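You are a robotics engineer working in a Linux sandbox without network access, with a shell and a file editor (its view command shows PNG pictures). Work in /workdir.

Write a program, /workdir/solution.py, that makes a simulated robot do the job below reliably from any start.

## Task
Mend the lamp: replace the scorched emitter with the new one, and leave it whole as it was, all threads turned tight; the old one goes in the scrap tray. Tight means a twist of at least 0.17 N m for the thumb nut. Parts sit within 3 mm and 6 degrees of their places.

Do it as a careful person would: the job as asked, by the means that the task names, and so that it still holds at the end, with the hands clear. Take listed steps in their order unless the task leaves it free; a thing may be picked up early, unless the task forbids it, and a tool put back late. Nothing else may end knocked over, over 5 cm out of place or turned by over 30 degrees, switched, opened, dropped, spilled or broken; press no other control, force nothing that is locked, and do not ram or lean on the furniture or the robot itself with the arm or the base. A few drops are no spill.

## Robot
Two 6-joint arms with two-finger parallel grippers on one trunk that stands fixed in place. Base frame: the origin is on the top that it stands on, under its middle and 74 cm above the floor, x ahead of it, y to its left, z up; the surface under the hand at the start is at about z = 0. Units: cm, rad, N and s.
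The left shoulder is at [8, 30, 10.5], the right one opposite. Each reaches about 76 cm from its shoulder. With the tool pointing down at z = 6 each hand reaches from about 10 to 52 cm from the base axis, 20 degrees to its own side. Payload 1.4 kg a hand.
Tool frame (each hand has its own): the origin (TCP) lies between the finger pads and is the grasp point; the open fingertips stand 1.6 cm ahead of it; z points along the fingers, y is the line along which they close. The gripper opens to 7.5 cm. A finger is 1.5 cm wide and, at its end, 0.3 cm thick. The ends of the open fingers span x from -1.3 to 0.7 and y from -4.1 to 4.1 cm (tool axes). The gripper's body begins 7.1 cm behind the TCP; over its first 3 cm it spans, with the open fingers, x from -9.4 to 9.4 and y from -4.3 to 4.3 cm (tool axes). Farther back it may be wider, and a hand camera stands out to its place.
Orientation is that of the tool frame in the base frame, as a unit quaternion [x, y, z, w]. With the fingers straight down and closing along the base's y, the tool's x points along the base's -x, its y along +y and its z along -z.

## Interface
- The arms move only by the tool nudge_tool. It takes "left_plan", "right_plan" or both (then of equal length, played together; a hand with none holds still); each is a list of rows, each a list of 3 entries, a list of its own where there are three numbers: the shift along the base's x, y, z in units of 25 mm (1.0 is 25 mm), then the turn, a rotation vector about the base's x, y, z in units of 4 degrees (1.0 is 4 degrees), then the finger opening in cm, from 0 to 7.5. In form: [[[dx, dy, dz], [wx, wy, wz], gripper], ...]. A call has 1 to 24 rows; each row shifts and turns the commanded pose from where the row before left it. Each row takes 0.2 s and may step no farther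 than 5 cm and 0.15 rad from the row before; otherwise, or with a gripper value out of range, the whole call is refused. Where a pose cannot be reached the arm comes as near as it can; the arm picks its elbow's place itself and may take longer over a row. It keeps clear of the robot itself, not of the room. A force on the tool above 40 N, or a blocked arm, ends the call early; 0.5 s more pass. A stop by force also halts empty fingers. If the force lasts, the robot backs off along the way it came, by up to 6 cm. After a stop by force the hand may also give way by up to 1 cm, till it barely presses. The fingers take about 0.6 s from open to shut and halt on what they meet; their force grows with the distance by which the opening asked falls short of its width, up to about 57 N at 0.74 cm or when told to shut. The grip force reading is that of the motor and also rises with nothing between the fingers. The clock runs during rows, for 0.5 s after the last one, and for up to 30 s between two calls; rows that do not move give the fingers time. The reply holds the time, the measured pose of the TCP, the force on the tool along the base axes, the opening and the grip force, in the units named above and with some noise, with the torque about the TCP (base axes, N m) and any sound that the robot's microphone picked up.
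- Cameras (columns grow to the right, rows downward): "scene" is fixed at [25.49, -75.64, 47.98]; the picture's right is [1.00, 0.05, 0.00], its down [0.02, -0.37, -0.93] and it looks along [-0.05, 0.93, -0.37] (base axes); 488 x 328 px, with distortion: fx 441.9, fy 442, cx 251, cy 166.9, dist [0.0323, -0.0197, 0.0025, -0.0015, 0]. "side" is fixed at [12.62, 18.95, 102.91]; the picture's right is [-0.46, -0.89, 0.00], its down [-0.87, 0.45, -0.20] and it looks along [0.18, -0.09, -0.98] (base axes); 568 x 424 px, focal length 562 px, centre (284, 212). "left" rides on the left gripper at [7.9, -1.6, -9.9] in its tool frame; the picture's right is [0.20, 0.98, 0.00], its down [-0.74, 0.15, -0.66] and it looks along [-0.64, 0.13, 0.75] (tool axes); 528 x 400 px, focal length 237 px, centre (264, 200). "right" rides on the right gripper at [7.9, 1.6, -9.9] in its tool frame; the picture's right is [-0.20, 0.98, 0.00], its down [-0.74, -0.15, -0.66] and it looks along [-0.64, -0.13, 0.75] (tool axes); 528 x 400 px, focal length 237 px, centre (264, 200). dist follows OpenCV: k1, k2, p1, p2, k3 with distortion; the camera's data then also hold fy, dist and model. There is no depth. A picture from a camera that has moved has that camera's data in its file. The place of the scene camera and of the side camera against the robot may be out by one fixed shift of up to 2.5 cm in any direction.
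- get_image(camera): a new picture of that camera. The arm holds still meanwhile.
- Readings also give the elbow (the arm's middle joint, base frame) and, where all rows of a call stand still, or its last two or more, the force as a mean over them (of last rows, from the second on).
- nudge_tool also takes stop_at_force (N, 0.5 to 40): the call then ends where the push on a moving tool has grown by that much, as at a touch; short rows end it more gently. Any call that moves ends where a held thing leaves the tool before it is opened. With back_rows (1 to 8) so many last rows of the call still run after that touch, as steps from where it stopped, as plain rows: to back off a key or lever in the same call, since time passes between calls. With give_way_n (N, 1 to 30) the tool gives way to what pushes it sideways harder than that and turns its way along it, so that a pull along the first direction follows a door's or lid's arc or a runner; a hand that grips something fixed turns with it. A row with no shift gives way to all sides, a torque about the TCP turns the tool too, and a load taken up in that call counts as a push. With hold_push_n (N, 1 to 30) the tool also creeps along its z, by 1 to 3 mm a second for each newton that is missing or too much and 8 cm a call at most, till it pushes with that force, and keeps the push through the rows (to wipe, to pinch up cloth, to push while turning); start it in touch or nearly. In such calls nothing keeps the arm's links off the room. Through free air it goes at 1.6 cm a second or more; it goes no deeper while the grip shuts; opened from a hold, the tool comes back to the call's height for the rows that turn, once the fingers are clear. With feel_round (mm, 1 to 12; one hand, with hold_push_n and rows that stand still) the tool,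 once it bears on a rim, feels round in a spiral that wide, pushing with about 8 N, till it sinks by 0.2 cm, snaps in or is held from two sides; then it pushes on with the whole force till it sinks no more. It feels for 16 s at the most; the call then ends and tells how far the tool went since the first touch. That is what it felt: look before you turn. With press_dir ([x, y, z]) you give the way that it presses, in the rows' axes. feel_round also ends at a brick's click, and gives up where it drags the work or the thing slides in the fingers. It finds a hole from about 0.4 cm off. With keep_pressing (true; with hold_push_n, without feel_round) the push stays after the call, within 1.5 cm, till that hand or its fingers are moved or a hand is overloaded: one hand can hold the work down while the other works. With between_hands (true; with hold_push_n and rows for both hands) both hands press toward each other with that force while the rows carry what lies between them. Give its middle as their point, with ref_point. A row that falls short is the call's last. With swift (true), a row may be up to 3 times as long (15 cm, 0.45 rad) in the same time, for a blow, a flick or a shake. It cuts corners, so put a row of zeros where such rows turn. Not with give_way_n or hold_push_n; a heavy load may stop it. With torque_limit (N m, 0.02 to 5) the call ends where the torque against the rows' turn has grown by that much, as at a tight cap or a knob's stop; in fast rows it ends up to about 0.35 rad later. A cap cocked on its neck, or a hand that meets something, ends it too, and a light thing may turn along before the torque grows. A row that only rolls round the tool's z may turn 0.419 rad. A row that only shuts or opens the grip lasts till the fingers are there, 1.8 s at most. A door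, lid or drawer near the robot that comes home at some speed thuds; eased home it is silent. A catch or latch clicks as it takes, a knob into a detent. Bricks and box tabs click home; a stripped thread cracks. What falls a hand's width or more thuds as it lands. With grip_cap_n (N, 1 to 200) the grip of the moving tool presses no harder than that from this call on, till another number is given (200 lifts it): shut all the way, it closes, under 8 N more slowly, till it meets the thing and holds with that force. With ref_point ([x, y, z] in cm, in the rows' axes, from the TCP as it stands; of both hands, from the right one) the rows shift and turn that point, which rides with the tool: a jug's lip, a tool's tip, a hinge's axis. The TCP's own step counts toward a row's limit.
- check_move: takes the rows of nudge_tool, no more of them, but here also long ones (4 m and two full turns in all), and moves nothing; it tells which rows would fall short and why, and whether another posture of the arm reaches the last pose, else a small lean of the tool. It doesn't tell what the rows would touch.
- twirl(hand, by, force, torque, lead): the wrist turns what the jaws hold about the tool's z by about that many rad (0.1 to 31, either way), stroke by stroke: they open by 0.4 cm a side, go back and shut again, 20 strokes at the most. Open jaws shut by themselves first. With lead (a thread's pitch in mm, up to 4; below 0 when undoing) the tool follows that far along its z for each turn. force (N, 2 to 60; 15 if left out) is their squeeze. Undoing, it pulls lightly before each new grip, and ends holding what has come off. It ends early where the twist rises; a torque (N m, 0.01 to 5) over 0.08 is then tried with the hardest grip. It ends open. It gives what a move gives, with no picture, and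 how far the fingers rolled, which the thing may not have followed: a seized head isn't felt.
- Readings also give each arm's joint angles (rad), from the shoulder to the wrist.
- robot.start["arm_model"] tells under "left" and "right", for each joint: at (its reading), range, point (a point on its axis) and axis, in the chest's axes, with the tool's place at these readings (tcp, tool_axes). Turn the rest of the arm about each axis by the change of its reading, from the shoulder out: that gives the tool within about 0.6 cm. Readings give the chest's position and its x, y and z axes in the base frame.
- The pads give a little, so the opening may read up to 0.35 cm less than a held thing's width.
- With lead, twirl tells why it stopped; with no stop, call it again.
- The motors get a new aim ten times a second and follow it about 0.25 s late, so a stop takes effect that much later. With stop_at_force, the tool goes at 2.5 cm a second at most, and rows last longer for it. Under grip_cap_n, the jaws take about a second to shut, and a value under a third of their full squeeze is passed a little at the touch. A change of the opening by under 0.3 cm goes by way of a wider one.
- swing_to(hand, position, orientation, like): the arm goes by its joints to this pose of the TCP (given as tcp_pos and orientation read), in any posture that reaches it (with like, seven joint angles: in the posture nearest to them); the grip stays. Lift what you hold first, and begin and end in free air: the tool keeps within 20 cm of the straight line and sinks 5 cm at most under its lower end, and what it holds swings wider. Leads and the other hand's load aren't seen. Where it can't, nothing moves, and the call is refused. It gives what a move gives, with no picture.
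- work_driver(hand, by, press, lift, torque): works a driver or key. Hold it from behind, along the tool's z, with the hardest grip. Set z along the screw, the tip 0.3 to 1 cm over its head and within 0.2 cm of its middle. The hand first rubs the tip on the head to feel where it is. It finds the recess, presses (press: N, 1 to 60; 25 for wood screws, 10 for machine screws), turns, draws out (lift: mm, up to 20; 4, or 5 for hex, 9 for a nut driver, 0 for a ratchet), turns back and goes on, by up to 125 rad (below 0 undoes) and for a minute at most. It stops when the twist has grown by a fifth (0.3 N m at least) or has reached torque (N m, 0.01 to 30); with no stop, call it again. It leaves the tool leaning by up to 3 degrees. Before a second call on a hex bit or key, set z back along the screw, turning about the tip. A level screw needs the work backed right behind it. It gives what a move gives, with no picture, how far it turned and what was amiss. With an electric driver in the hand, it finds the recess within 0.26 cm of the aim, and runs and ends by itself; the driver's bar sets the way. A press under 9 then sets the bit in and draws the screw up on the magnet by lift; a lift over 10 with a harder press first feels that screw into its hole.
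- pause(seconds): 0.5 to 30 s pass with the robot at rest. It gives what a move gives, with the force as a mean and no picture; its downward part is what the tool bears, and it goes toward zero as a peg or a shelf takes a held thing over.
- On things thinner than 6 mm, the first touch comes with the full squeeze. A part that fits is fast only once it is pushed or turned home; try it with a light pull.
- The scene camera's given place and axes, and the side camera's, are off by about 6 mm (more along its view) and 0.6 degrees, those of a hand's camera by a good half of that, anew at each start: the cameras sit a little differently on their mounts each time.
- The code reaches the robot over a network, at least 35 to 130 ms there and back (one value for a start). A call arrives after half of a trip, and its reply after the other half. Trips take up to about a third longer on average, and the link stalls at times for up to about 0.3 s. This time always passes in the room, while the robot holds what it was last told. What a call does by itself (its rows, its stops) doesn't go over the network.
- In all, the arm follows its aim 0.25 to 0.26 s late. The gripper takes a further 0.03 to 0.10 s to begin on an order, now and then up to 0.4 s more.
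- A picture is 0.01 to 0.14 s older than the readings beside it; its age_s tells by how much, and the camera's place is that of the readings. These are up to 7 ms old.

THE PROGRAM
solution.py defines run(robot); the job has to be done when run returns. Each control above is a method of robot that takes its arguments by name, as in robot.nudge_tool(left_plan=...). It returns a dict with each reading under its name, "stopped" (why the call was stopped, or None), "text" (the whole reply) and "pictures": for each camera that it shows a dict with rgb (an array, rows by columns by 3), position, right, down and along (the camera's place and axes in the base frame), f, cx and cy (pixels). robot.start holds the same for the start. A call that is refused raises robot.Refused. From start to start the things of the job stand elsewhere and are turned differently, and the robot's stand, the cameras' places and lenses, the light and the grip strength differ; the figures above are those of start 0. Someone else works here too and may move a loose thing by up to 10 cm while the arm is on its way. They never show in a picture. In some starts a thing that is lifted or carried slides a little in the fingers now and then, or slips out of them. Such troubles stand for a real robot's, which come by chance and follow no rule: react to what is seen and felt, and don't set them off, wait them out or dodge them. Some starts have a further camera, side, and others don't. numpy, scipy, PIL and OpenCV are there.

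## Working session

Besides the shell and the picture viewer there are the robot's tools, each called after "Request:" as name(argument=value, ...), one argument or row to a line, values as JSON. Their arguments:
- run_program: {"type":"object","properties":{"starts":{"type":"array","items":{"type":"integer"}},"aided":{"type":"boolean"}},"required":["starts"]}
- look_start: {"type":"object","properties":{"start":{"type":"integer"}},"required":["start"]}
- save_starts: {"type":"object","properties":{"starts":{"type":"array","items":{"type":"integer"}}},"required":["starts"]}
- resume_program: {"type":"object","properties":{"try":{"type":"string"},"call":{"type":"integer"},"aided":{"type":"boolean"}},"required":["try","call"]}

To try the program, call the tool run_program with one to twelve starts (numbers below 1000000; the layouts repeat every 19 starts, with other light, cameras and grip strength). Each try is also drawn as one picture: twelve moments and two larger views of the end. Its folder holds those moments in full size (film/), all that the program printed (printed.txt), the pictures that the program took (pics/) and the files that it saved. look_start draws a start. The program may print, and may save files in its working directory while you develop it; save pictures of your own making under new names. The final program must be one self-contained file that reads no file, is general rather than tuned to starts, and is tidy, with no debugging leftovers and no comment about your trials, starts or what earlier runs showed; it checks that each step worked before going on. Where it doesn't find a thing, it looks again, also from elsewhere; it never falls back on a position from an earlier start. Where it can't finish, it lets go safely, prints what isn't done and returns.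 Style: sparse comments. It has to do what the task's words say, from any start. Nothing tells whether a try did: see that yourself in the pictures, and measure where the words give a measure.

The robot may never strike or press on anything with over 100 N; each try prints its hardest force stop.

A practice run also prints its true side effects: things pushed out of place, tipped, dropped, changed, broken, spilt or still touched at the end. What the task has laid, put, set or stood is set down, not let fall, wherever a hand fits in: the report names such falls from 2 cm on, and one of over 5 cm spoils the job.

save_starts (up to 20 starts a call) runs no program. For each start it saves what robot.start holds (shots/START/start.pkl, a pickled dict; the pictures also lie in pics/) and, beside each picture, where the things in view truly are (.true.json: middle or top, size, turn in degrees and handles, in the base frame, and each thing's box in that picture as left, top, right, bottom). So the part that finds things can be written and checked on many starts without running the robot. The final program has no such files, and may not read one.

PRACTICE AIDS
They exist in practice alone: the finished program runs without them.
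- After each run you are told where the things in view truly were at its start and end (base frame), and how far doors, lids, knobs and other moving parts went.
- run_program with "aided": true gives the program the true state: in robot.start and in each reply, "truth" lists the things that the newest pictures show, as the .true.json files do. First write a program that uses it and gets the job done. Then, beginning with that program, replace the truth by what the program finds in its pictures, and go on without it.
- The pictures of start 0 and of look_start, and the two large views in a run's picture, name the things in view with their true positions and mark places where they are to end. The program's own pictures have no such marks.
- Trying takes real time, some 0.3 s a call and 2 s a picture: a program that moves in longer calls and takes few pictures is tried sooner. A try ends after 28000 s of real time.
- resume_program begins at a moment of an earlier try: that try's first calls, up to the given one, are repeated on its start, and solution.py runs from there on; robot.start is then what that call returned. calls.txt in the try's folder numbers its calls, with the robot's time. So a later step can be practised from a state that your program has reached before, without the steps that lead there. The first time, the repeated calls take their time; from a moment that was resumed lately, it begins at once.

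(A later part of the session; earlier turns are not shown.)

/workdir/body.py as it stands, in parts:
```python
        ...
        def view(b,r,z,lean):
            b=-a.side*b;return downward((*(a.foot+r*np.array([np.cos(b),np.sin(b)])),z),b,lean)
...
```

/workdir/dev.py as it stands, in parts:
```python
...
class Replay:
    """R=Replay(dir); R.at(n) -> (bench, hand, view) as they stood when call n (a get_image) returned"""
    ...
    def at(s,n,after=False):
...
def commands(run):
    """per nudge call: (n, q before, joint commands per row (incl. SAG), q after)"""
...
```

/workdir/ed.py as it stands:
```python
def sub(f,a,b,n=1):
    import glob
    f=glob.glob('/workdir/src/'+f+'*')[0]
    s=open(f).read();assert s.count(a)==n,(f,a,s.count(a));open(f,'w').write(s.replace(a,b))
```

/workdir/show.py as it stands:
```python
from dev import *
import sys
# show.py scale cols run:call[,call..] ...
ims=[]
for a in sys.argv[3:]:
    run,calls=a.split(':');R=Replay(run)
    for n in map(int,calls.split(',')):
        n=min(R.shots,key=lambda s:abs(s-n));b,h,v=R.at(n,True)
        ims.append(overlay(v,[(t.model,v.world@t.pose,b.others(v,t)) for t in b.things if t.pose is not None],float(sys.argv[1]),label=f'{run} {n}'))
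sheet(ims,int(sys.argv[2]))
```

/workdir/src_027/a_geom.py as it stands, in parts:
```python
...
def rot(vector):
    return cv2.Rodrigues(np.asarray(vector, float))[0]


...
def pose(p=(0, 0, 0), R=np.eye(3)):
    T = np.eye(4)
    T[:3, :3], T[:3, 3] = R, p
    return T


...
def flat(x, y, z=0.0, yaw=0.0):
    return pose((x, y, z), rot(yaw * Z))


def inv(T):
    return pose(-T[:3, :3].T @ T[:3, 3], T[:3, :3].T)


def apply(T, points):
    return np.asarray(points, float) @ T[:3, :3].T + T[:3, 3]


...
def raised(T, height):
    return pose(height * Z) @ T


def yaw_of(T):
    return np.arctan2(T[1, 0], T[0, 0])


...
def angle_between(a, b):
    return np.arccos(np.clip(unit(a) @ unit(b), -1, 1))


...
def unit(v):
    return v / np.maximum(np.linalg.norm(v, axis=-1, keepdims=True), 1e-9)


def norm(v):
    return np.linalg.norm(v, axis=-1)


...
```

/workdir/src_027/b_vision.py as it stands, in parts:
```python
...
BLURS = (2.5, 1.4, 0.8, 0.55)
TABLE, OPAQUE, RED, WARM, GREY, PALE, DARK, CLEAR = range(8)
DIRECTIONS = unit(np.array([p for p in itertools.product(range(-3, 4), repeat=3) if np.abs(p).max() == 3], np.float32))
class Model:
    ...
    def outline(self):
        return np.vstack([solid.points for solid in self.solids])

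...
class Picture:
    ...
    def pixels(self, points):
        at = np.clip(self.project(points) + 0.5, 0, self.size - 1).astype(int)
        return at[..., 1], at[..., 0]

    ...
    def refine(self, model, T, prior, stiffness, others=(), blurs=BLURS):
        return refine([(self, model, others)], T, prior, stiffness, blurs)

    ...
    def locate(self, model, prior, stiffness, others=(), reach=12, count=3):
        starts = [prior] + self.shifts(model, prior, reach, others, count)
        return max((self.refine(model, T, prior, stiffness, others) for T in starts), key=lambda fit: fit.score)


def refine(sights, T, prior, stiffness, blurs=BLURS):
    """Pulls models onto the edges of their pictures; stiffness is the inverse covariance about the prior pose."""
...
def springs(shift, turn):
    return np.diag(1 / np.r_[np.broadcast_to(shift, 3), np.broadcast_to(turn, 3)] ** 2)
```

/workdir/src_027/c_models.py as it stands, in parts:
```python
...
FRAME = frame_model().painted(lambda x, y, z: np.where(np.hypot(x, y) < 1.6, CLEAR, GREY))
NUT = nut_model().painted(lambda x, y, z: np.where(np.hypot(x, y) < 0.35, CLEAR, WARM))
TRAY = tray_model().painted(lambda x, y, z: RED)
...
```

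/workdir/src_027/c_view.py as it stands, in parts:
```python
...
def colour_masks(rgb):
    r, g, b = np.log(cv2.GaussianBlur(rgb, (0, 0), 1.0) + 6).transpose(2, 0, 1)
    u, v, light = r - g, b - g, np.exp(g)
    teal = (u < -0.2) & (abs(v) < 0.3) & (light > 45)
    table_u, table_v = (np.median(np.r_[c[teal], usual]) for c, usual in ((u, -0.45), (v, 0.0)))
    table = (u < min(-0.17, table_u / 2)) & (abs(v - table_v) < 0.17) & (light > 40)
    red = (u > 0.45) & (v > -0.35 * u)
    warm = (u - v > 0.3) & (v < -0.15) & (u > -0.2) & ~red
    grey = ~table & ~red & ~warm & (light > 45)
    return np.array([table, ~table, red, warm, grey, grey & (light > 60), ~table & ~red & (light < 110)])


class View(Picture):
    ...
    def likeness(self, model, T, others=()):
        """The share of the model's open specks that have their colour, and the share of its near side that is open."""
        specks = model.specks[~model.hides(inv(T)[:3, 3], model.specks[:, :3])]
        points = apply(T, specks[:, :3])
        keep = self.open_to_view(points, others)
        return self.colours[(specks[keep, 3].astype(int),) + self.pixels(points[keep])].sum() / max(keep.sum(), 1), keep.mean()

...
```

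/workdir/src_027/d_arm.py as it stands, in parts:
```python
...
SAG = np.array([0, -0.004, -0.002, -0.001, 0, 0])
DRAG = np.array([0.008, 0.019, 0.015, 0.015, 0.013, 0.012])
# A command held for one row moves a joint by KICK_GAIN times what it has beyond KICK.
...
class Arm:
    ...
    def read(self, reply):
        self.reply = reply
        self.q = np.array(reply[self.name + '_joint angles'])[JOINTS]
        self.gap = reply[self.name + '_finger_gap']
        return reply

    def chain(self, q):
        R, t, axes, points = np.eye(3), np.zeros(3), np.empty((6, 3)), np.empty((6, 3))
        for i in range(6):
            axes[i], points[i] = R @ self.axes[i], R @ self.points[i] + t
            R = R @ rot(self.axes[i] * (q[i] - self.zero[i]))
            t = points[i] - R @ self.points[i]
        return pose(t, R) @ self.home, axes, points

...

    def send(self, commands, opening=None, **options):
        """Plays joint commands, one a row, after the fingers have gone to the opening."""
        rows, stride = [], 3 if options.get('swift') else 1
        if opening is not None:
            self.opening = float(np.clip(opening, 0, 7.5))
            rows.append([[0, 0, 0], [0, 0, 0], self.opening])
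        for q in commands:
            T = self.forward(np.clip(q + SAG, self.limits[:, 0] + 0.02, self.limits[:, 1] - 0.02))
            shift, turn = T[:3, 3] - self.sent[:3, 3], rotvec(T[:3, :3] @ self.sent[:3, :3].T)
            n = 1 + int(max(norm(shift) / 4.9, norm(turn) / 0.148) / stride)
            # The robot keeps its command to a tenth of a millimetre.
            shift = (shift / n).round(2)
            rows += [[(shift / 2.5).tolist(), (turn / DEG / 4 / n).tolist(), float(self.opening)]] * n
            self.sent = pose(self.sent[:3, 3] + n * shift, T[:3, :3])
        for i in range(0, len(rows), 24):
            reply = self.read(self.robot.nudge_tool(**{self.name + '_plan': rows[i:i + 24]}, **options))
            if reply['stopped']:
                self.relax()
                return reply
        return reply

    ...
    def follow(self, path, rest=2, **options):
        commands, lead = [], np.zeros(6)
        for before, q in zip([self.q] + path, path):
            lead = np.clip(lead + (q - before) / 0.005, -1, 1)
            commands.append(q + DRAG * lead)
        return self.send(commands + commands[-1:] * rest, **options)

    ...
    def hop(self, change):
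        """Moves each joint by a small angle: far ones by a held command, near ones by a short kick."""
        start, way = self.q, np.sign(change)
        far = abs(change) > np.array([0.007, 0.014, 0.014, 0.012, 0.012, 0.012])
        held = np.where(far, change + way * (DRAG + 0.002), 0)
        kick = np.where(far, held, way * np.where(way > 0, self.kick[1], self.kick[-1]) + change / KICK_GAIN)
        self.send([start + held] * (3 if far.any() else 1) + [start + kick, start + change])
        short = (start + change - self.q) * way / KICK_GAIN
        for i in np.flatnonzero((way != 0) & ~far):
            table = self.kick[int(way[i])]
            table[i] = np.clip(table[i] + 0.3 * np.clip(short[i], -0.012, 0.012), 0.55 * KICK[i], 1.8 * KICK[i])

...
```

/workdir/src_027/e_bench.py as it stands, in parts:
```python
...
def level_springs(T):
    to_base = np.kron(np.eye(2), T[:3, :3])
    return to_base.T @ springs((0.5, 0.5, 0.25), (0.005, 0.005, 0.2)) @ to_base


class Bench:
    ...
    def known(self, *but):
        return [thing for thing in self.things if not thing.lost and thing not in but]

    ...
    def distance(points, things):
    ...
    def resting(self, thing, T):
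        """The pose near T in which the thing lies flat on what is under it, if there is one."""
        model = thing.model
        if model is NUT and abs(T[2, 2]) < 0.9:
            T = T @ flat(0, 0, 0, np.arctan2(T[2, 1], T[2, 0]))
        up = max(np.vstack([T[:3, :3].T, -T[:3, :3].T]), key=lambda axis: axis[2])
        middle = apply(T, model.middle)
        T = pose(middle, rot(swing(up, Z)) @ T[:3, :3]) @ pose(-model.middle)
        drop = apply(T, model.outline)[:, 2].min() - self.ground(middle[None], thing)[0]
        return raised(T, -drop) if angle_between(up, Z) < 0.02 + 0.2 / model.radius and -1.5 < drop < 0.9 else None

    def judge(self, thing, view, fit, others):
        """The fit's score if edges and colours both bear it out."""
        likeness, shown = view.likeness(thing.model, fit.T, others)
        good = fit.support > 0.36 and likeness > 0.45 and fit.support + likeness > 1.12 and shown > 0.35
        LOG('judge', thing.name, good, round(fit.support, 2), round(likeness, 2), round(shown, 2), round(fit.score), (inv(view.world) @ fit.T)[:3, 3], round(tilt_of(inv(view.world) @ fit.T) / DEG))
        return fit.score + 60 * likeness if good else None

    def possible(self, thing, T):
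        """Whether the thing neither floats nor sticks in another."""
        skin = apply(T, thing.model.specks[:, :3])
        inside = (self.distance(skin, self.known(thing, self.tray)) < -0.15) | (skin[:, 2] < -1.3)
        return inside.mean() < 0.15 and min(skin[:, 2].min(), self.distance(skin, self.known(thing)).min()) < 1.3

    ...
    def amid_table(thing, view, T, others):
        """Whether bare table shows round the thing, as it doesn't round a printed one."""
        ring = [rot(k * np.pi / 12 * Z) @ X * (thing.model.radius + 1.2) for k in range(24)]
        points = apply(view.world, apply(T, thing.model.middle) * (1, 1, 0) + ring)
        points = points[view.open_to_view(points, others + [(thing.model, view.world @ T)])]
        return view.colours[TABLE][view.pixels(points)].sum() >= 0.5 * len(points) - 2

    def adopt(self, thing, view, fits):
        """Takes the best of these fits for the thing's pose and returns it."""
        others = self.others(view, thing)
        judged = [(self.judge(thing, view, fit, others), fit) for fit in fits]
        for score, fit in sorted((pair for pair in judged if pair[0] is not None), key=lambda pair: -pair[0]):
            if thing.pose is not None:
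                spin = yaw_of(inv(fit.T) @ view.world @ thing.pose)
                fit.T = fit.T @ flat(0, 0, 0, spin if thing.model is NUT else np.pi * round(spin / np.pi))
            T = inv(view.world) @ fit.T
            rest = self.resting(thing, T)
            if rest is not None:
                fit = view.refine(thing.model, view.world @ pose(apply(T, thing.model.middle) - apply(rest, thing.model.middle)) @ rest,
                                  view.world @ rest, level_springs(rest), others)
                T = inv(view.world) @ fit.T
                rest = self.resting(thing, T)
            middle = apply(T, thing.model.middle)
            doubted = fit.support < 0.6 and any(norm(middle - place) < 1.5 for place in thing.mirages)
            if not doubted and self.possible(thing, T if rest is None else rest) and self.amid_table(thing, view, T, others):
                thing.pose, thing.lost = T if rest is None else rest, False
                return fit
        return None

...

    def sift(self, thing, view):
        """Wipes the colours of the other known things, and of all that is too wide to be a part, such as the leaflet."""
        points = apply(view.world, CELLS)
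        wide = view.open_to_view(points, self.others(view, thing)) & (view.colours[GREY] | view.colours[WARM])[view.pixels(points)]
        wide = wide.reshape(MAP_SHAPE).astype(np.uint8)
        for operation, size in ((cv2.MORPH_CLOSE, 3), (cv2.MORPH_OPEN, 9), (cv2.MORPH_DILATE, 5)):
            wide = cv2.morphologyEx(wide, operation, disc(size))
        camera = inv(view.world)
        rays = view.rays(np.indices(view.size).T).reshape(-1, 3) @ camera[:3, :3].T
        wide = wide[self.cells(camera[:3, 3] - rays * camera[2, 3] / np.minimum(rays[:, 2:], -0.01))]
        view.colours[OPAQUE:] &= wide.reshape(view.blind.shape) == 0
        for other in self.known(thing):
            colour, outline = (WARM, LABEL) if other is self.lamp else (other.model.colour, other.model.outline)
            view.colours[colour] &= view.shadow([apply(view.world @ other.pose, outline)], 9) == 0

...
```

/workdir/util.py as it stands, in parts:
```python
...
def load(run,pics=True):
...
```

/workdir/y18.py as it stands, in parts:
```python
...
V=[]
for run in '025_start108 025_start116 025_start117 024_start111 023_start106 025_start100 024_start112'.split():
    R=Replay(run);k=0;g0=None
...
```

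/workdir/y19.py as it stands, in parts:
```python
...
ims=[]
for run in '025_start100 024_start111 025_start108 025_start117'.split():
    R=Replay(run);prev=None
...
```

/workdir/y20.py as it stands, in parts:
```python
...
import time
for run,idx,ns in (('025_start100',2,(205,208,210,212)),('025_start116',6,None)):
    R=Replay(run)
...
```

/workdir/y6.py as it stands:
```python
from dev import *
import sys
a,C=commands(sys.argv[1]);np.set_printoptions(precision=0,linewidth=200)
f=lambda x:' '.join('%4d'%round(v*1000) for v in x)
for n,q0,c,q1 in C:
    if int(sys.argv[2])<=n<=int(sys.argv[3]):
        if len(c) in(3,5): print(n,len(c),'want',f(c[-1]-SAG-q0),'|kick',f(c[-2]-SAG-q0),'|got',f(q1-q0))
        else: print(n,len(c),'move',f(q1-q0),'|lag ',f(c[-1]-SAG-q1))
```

```bash
cd /workdir && python3 y6.py 027_start211 158 204; awk '$1>=156 && $1<=206' runs/027_start211/out.txt | grep -v "lamp\|False" | uniq -w 12 | cut -c1-120; python3 show.py 1.2 3 027_start211:167,174,184
```

```text
158 1 move    0   -2    0    1    0    0 |lag     0    2    0   -1    0    0
159 7 move    2  -35  -76  116    0    0 |lag    -3  -20  -13    9    0   -1
162 22 move  565  448 -611  152   -5 2417 |lag     5   31    3  -10    7   20
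164 3 want    0    0    0   -5    0    8 |kick    0    0    0  -31    0   40 |got   -3   -1    0   -7   -3    6
166 6 move    5   10   52  -63    8    3 |lag     7   32    4   -7   14   16
168 3 want    4   13   -8    4    3    4 |kick   23   52  -38   30   25   32 |got    9    5   -5    2    4    7
169 1 move    0    0    0    3    0    0 |lag    -5    8   -3   -1   -1   -3
170 6 move   -4   -1  -44   56    0   -2 |lag     4  -29  -13   12    0    2
171 9 move    2    1   -3    2    0    0 |lag    -2  -33 -110  124    0    0
173 9 move    2   -5  -91  110    2    0 |lag    -2  -26  -23   16   -2    0
175 15 move   94   49 -174  111   -7 -1211 |lag     7  -20    6   -6  -12  -20
177 17 move  -99  -38  251 -213    1 1204 |lag    -8   13   10   -6    1   16
179 3 want   -3   -8   -6    9    2    4 |kick  -23  -43  -38   46   22   30 |got   -7   -2    0    7    2    0
181 3 want    5   -8   -5    2    0    0 |kick   25  -46  -38   29    0    0 |got    7   -2   -2    0    0    0
183 5 want    2   28   65  -80    1    6 |kick    2   28   65  -80    1    6 |got    0    2   44  -68    0    2
185 3 want    0   10    5    3    3    4 |kick    0   52   34   35   24   33 |got   -2    0   17   -1   -2    9
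186 1 move    2   -2    0   -2    2    0 |lag     0   12  -12    6    3   -5
187 6 move   -2   -3  -15   44   -2    0 |lag     2  -27  -42   24    2    0
188 1 move    2    0   22  -35    0    2 |lag     0    3   -7   -9    2   -2
189 1 move    0    0   -2  -11   -3    0 |lag     0    3   -5    2    5   -2
190 9 move    0  -11  -78  105    0    0 |lag     0  -27  -26   18    0    0
191 6 move    1    2   16  -18    9   -2 |lag     2   27    8  -13    9  -14
193 6 move   -3    0   75  -92   -2   -4 |lag     2   25   15  -14   -3  -16
195 3 want    0    5    0    0    0   -5 |kick    0   47    0    0    0  -32 |got   -2    7    1    0    0   -5
196 1 move    0    0    0    2    0    0 |lag     2   -2   -1   -2    0    0
197 6 move    2   -2  -41   52    0    0 |lag    -2  -29  -15   15    0    0
199 21 move   10 -283  137  136   10 -1892 |lag    10  -31   14   -8    4  -14
201 7 move   -1    2  103 -117  -21  -14 |lag     3    5   19  -11   -7  -13
203 3 want    0    0    0    8    5    6 |kick    0    0    0   51   33   33 |got    1    0    0   11    2    5
157 350 down 0.01 0.5
160 353 judge scorched emitter True 0.68 0.69 0.97 66 [ 35.98 -25.16   0.31] 0
160 353 STEP fit the new emitter
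161 354 grip new emitter 0.12 0.7 [30.39  4.45  1.81] -0.36 0.0
163 359 judge new emitter True 0.82 0.76 0.95 103 [30.16  4.66  0.05] 1
165 361 judge new emitter True 0.84 0.8 1.0 109 [30.23  4.64  0.12] 1
167 363 judge new emitter True 0.81 0.74 1.0 102 [30.1   4.75  0.03] 1
167 363 at [-0.11 -0.07 -0.35 -0.52 -0.04 -0.03]
169 365 closed 3.53 3.6
170 367 TROUBLE the new emitter slipped out
171 368 SAYS ['stopped in row 1 (right hand): the held thing left the tool; the commanded pose is now the measured one']
172 369 TROUBLE stopped in row 1 (right hand): the held thing left the tool; the commanded pose is now the measured one
174 371 judge new emitter True 0.86 0.83 0.96 99 [30.07  4.67  0.22] 0
176 376 judge new emitter True 0.8 0.77 1.0 101 [30.06  4.79  0.15] 1
176 376 FOUND new emitter [30.05  4.77 -0.01] -110 0
176 376 grip new emitter 0.02 1.4 [30.14  4.74  1.81] -0.35 0.0
178 381 judge new emitter True 0.81 0.78 1.0 104 [30.24  4.71  0.06] 0
180 383 judge new emitter True 0.84 0.8 1.0 108 [30.16  4.72  0.12] 1
182 384 judge new emitter True 0.83 0.78 1.0 107 [30.09  4.8   0.17] 1
184 386 judge new emitter True 0.8 0.77 1.0 102 [30.11  4.78  0.05] 1
184 386 at [-0.11  0.27 -0.53 -1.05 -0.24 -0.18]
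186 389 closed 3.56 3.6
188 391 TROUBLE the new emitter is stuck
190 395 grip new emitter 0.02 0.7 [29.91  4.48  1.79] -0.35 0.01
192 397 judge new emitter True 0.83 0.76 1.0 106 [29.84  4.4   0.05] 1
194 399 judge new emitter True 0.81 0.74 0.97 99 [29.94  4.36  0.09] 0
194 399 at [-0.01  0.1  -0.21 -0.31 -0.15  0.24]
196 401 closed 3.56 3.6
198 403 judge new emitter True 0.77 0.58 0.74 76 [29.84  4.26  1.2 ] 0
198 403 held [-0.    0.08  0.15] 0.6
200 408 judge new emitter True 0.82 0.92 0.74 84 [30.05 -6.06  8.72] 1
200 408 miss [ 0.2  -0.16  3.7  -0.76 -0.51 -0.93]
202 411 judge new emitter True 0.78 0.95 0.74 78 [29.97 -5.67  5.92] 1
202 411 miss [ 0.09  0.22  0.93  0.86 -0.04  0.32]
204 412 judge new emitter True 0.79 0.94 0.74 79 [29.76 -5.91  5.99] 0
204 412 miss [-0.1   0.01  0.98  0.11  0.22 -0.02]
206 414 judge new emitter True 0.79 0.97 0.74 79 [29.82 -5.9   5.99] 0
206 414 miss [-0.07  0.02  0.98  0.18  0.22 -0.06]
```

View /workdir/pics/o.png

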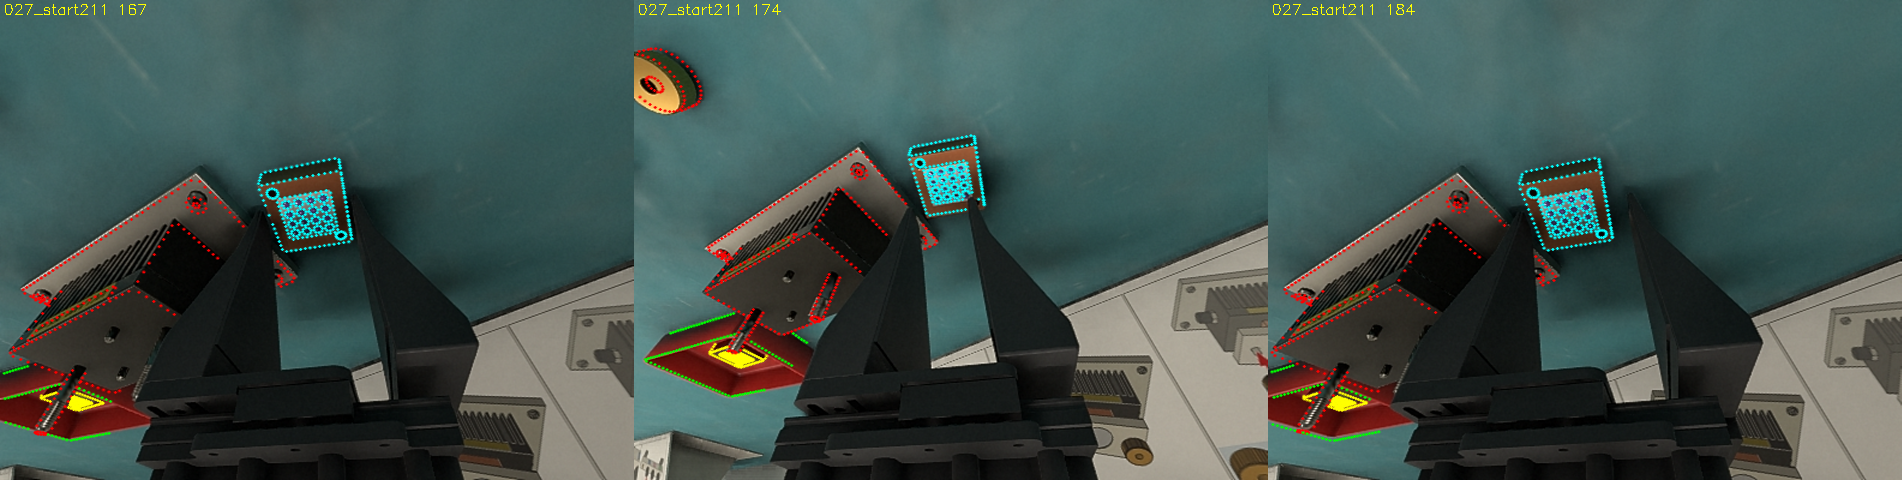

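```bash
cd /workdir && cat > y22.py <<'E'
from dev import *
import sys,pickle
out=[]
for run in sorted(os.path.basename(d) for d in glob.glob('runs/027*')):
    a,C=commands(run);bad=set()
    for l in open(f'runs/{run}/out.txt'):
        w=l.split()
        if len(w)>2 and w[2] in('pull','down','turn','SAYS'): bad.add(int(w[0]))
    for n,q0,c,q1 in C:
        if len(c)>=6 and n not in bad:
            T,ax,pts=a.chain(q1)
            for j in range(6):
                d=c[-3,j]-c[-5,j];d2=c[-3,j]-c[-4,j]
                if abs(d)>0.008 and d*d2>0 and abs(q1[j]-q0[j])>0.008: out.append((int(run[-3:]),j,np.sign(d),(c[-1]-SAG-q1)[j],norm(pts[5][:2]-a.foot),abs(d2)))
pickle.dump(np.array(out),open('lags.pkl','wb'))
E
python3 y22.py; cat > y23.py <<'E'
import pickle,numpy as np
D=pickle.load(open('lags.pkl','rb'))
for j in range(6):
  for s in(1,-1):
    d=D[(D[:,1]==j)&(D[:,2]==s)&(D[:,5]<0.05)];o=''
    for lo,hi in((0,20),(20,25),(25,30),(30,35),(35,40),(40,60)):
        e=d[(d[:,4]>lo)&(d[:,4]<=hi),3]*1000*s
        o+=' | %3d %3.0f±%2.0f'%(len(e),np.median(e) if len(e) else 0,np.std(e) if len(e) else 0)
    print(j,s,o,'  runs',' '.join('%2.0f'%np.median(np.r_[d[(d[:,0]==r)&(d[:,4]<33),3]*1000*s]) for r in range(200,212) if ((d[:,0]==r)&(d[:,4]<33)).any()))
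E
python3 y23.py
```

```text
0 1  |   0   0± 0 |   7   6± 5 | 168   5± 3 |  99   5± 3 |  46   6± 3 |  27   8± 3   runs  5  5  5  6  7  5  6  6 10  5  7  9
0 -1  |   0   0± 0 |   6   6± 4 |  73   5± 3 | 114   7± 3 |  19   6± 2 |  14   6± 3   runs  4  5  7  6  8  6  7  9  7  6  6  7
1 1  |   0   0± 0 |  15  12± 3 |  62  17± 6 | 132  19± 5 |  91  24± 5 |  33  26± 8   runs 13 19 16 18 16 20 13 18 19 17 15 18
1 -1  |   1   7± 0 |  27   9± 4 | 317  14± 4 | 119  20± 3 |  45  23± 5 |  16  24±10   runs 15 17 13 19 17 15 16 15 14 15 14 15
2 1  |   1  13± 0 |  35  15± 4 | 331  16± 4 | 341  16± 6 | 146  14± 5 |  21  10± 9   runs 18 18 15 16 13 16 14 15 12 16 12 11
2 -1  |   1  21± 0 |  17  17±10 |  38  18± 8 | 118  20± 6 |  74  20± 5 |  40  21±12   runs 17 17 20 18 19 19 19 19 18 21 15 14
3 1  |  11   4± 6 |  19  14± 4 |  75  14± 3 | 133  14± 4 |  73  17± 5 |  35  16± 9   runs 14 12 13 17 14 14 16 11 14 13 15 15
3 -1  |   1  10± 0 |  30  12± 4 | 175   9± 6 | 295  12± 4 | 166  11± 5 |  26  10± 4   runs 14 14 11 15 11 13 13 10 11 10 10 11
4 1  |   2   6± 1 |   3  13± 4 |   6  15± 3 |   5  14± 2 |   3  13± 4 |  19   9± 4   runs 17  6 15 14 14 13 15  7
4 -1  |   0   0± 0 |   3  16± 4 |   7  15± 7 |  12  15± 3 |   2  12± 2 |   5  16± 3   runs 15 12 14 15 18 16 11 14
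5 1  |   1   7± 0 |   8  11± 4 |  24  16± 4 |  46  15± 4 |  15  12± 3 |   6  16± 3   runs 13 19  7 13 13 15 11 12 15 17  7 13
5 -1  |   0   0± 0 |   1   9± 0 |  29  13± 4 |  47  13± 3 |  14  13± 3 |   1  14± 0   runs 12 15  9 15 18 10 13 13 13 13 19
```

```bash
cd /workdir && python3 - <<'E'
from ed import sub
sub('d_arm',"DRAG = np.array([0.008, 0.019, 0.015, 0.015, 0.013, 0.012])","DRAG = np.array([0.007, 0.019, 0.0165, 0.0135, 0.014, 0.013])")
sub('d_arm','''    def send(self, commands''','''    def load(self, q):
        """Each joint's friction against its usual one: the shoulder's grows with the reach."""
        return np.array([1, max(norm(self.chain(q)[2][5, :2] - self.foot), 20) / 31.5, 1, 1, 1, 1])

    def send(self, commands''')
sub('d_arm',"commands.append(q + DRAG * lead)","commands.append(q + DRAG * self.load(q) * lead)")
sub('d_arm',"start, way = self.q, np.sign(change)","start, way, load = self.q, np.sign(change), self.load(self.q)")
sub('d_arm',"way * (DRAG + 0.002)","way * (DRAG * load + 0.002)")
sub('d_arm',"way * np.where(way > 0, self.kick[1]","way * load * np.where(way > 0, self.kick[1]")
sub('c_view',"    warm = (u - v > 0.3) & (v < -0.15) & (u > -0.2) & ~red\n","    # Brass that mirrors the table looks green.\n    warm = ((u - v > 0.3) & (v < -0.15) | (v < table_v - 0.28)) & ~red\n")
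sub('c_view',"~table & ~red & (light < 110)])","~table & ~red & (light < 110), rgb.max(axis=2) < 36])")
sub('b_vision',"PALE, DARK, CLEAR = range(8)","PALE, DARK, BLACK, CLEAR = range(9)")
sub('c_view','''        return self.colours[(specks[keep, 3].astype(int),) + self.pixels(points[keep])].sum() / max(keep.sum(), 1), keep.mean()''',
'''        at = self.pixels(points[keep])
        matches = np.maximum(self.colours[(specks[keep, 3].astype(int),) + at], 0.5 * self.colours[BLACK][at])
        return matches.sum() / max(keep.sum(), 1), keep.mean()''')
s=open('src/e_bench.py').read()
a=s.index("    def adopt(");b=s.index("    def sift(")
s=s[:a]+'''    def settle(self, thing, view, fit, others):
        """The fit and the pose that it stands for, laid flat where that is likely."""
        if thing.pose is not None:
            spin = yaw_of(inv(fit.T) @ view.world @ thing.pose)
            fit.T = fit.T @ flat(0, 0, 0, spin if thing.model is NUT else np.pi * round(spin / np.pi))
        T, middle = inv(view.world) @ fit.T, thing.model.middle
        rest = self.resting(thing, T)
        if rest is not None:
            start = pose(apply(T, middle) - apply(rest, middle)) @ rest
            fit = view.refine(thing.model, view.world @ start, view.world @ rest, level_springs(rest), others)
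            T = inv(view.world) @ fit.T
            rest = self.resting(thing, T)
        return fit, T if rest is None else rest

    def adopt(self, thing, view, fits):
        """Takes the best of these fits for the thing's pose and returns it."""
        others, best = self.others(view, thing), (-np.inf, None, None)
        for fit, T in [self.settle(thing, view, fit, others) for fit in fits if fit.support > 0.25]:
            score = self.judge(thing, view, fit, others)
            doubted = fit.support < 0.6 and any(norm(apply(T, thing.model.middle) - place) < 1.5 for place in thing.mirages)
            if score and score > best[0] and not doubted and self.possible(thing, T) and self.amid_table(thing, view, T, others):
                best = score, fit, T
        if best[1]:
            thing.pose, thing.lost = best[2], False
        return best[1]

    def track(self, thing, view, twins=False):
        """Finds the thing near its last pose; with twins also in the poses that have much the same outline."""
        model, others = thing.model, self.others(view, thing)
        priors = [level_springs(thing.pose)] + [springs(0.3, 0.12 / model.radius)] * (not thing.settled)
        fits = [max((view.locate(model, view.world @ thing.pose, prior, others, 20) for prior in priors), key=lambda fit: fit.score)]
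        if twins and model not in (FRAME, TRAY):
            waist = model.solids[-1].points.mean(axis=0)
            for turn in ([np.pi * X] if model is NUT else [np.pi / 2 * Z, np.pi * X, np.pi * unit(X + Y)]):
                T = fits[0].T @ pose(waist, rot(turn)) @ pose(-waist)
                if turn[2] or not thing.settled:
                    fits.append(view.refine(model, T, T, springs(0.3, 0.03), others))
        return self.adopt(thing, view, fits)

'''+s[b:]
open('src/e_bench.py','w').write(s)
sub('e_bench','''        return raised(T, -drop) if angle_between(up, Z) < 0.02 + 0.2 / model.radius and -1.5 < drop < 0.9 else None''',
'''        propped = self.distance(apply(T, model.specks[:, :3]), self.known(thing)).min() < 0.6
        return raised(T, -drop) if angle_between(up, Z) < (0.02 + 0.2 / model.radius if propped else 0.35) and -1.5 < drop < 0.9 else None''')
E
cat > y24.py <<'E'
# up/down margins of table nuts
from dev import *
import sys
for run in sorted(os.path.basename(d) for d in glob.glob('runs/027*'))+['024_start111','024_start112','025_start116']:
    R=Replay(run);res=[];ns=[]
    for l in open(f'runs/{run}/out.txt'):
        w=l.replace('[',' ').replace(']',' ').split()
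        if len(w)>12 and w[2]=='judge' and w[3]=='thumb' and w[5]=='True' and abs(float(w[12]))<0.6 and int(w[0]) not in [n for n,_ in ns]: ns.append((int(w[0]),np.array(w[10:13],float)))
    for n,p in ns[:16]:
        b,h,v=R.at(n)
        if h.held: continue
        t=min(b.nuts,key=lambda t:norm(t.pose[:3,3]-p));o=b.others(v,t);sc=[]
        for T in (flat(p[0],p[1]),flat(p[0],p[1],1.45)@pose(R=rot(np.pi*X))):
            f=v.locate(NUT,v.world@T,level_springs(T),o,12);sc.append((f.score,60*v.likeness(NUT,f.T,o)[0]))
        res.append('%d%+d'%tuple(np.subtract(*sc).round()))
    print(run,*res)
E
time python3 y24.py; ls runs | grep 015
```

```text
027_start200 27-6 31-1 27-4 27-1 24-2 28-2
027_start201 26-1 23-6 22+1 24+1 23-3 23-6 24+2
027_start202 29-7 30-5 27-5 26-4 27-2 19+0 19-1 23-1 23+0
027_start203 31-5 25-2 25+0 21+0 26+0 21-5 23-5 23+2
027_start204 27-3 21+1 22+0 24+1 22-6 28-3
027_start205 30+1 28+1 33-3 28-2 31+0 23+2 21+2
027_start206 28-7 25+2 28-5 26-2 24-4 38-2 25+0
027_start207 30-5 23-4 23-1 27+0 24-4 27-1
027_start208 29-8 30-2 35-3 27-2 27-5 28-5 25-2
027_start209 28-4 24-3 12-4 24+10 11-9 22-3 10-3 13-1 21-1 4-1 24-1 20-2 10-3 8-3 0-3 16-6
027_start210 27+4 25+1
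027_start211 29-5 32-2 25-2 31-2 27-4 27-3 28+1
024_start111 28-4 33-4 27-3 26-4 24-4 26-4 26-5 27-4 27-3 25-4 27-3 26-5 25-4 27-5 28-4 27-3
024_start112 22-1 24-2 36-4 26-3 28-3 28-3 30-2 24+0 28-4 30-3 23-3 28+0 24-3 24-3 26-3 25+0
025_start116 24-3 28-6 28-6 28-5 28-4 27+1 17-5 28-4 24-2 26-3 28-4 26-1
015_start106
real	0m27.248s
user	0m26.395s
sys	0m0.831s
```

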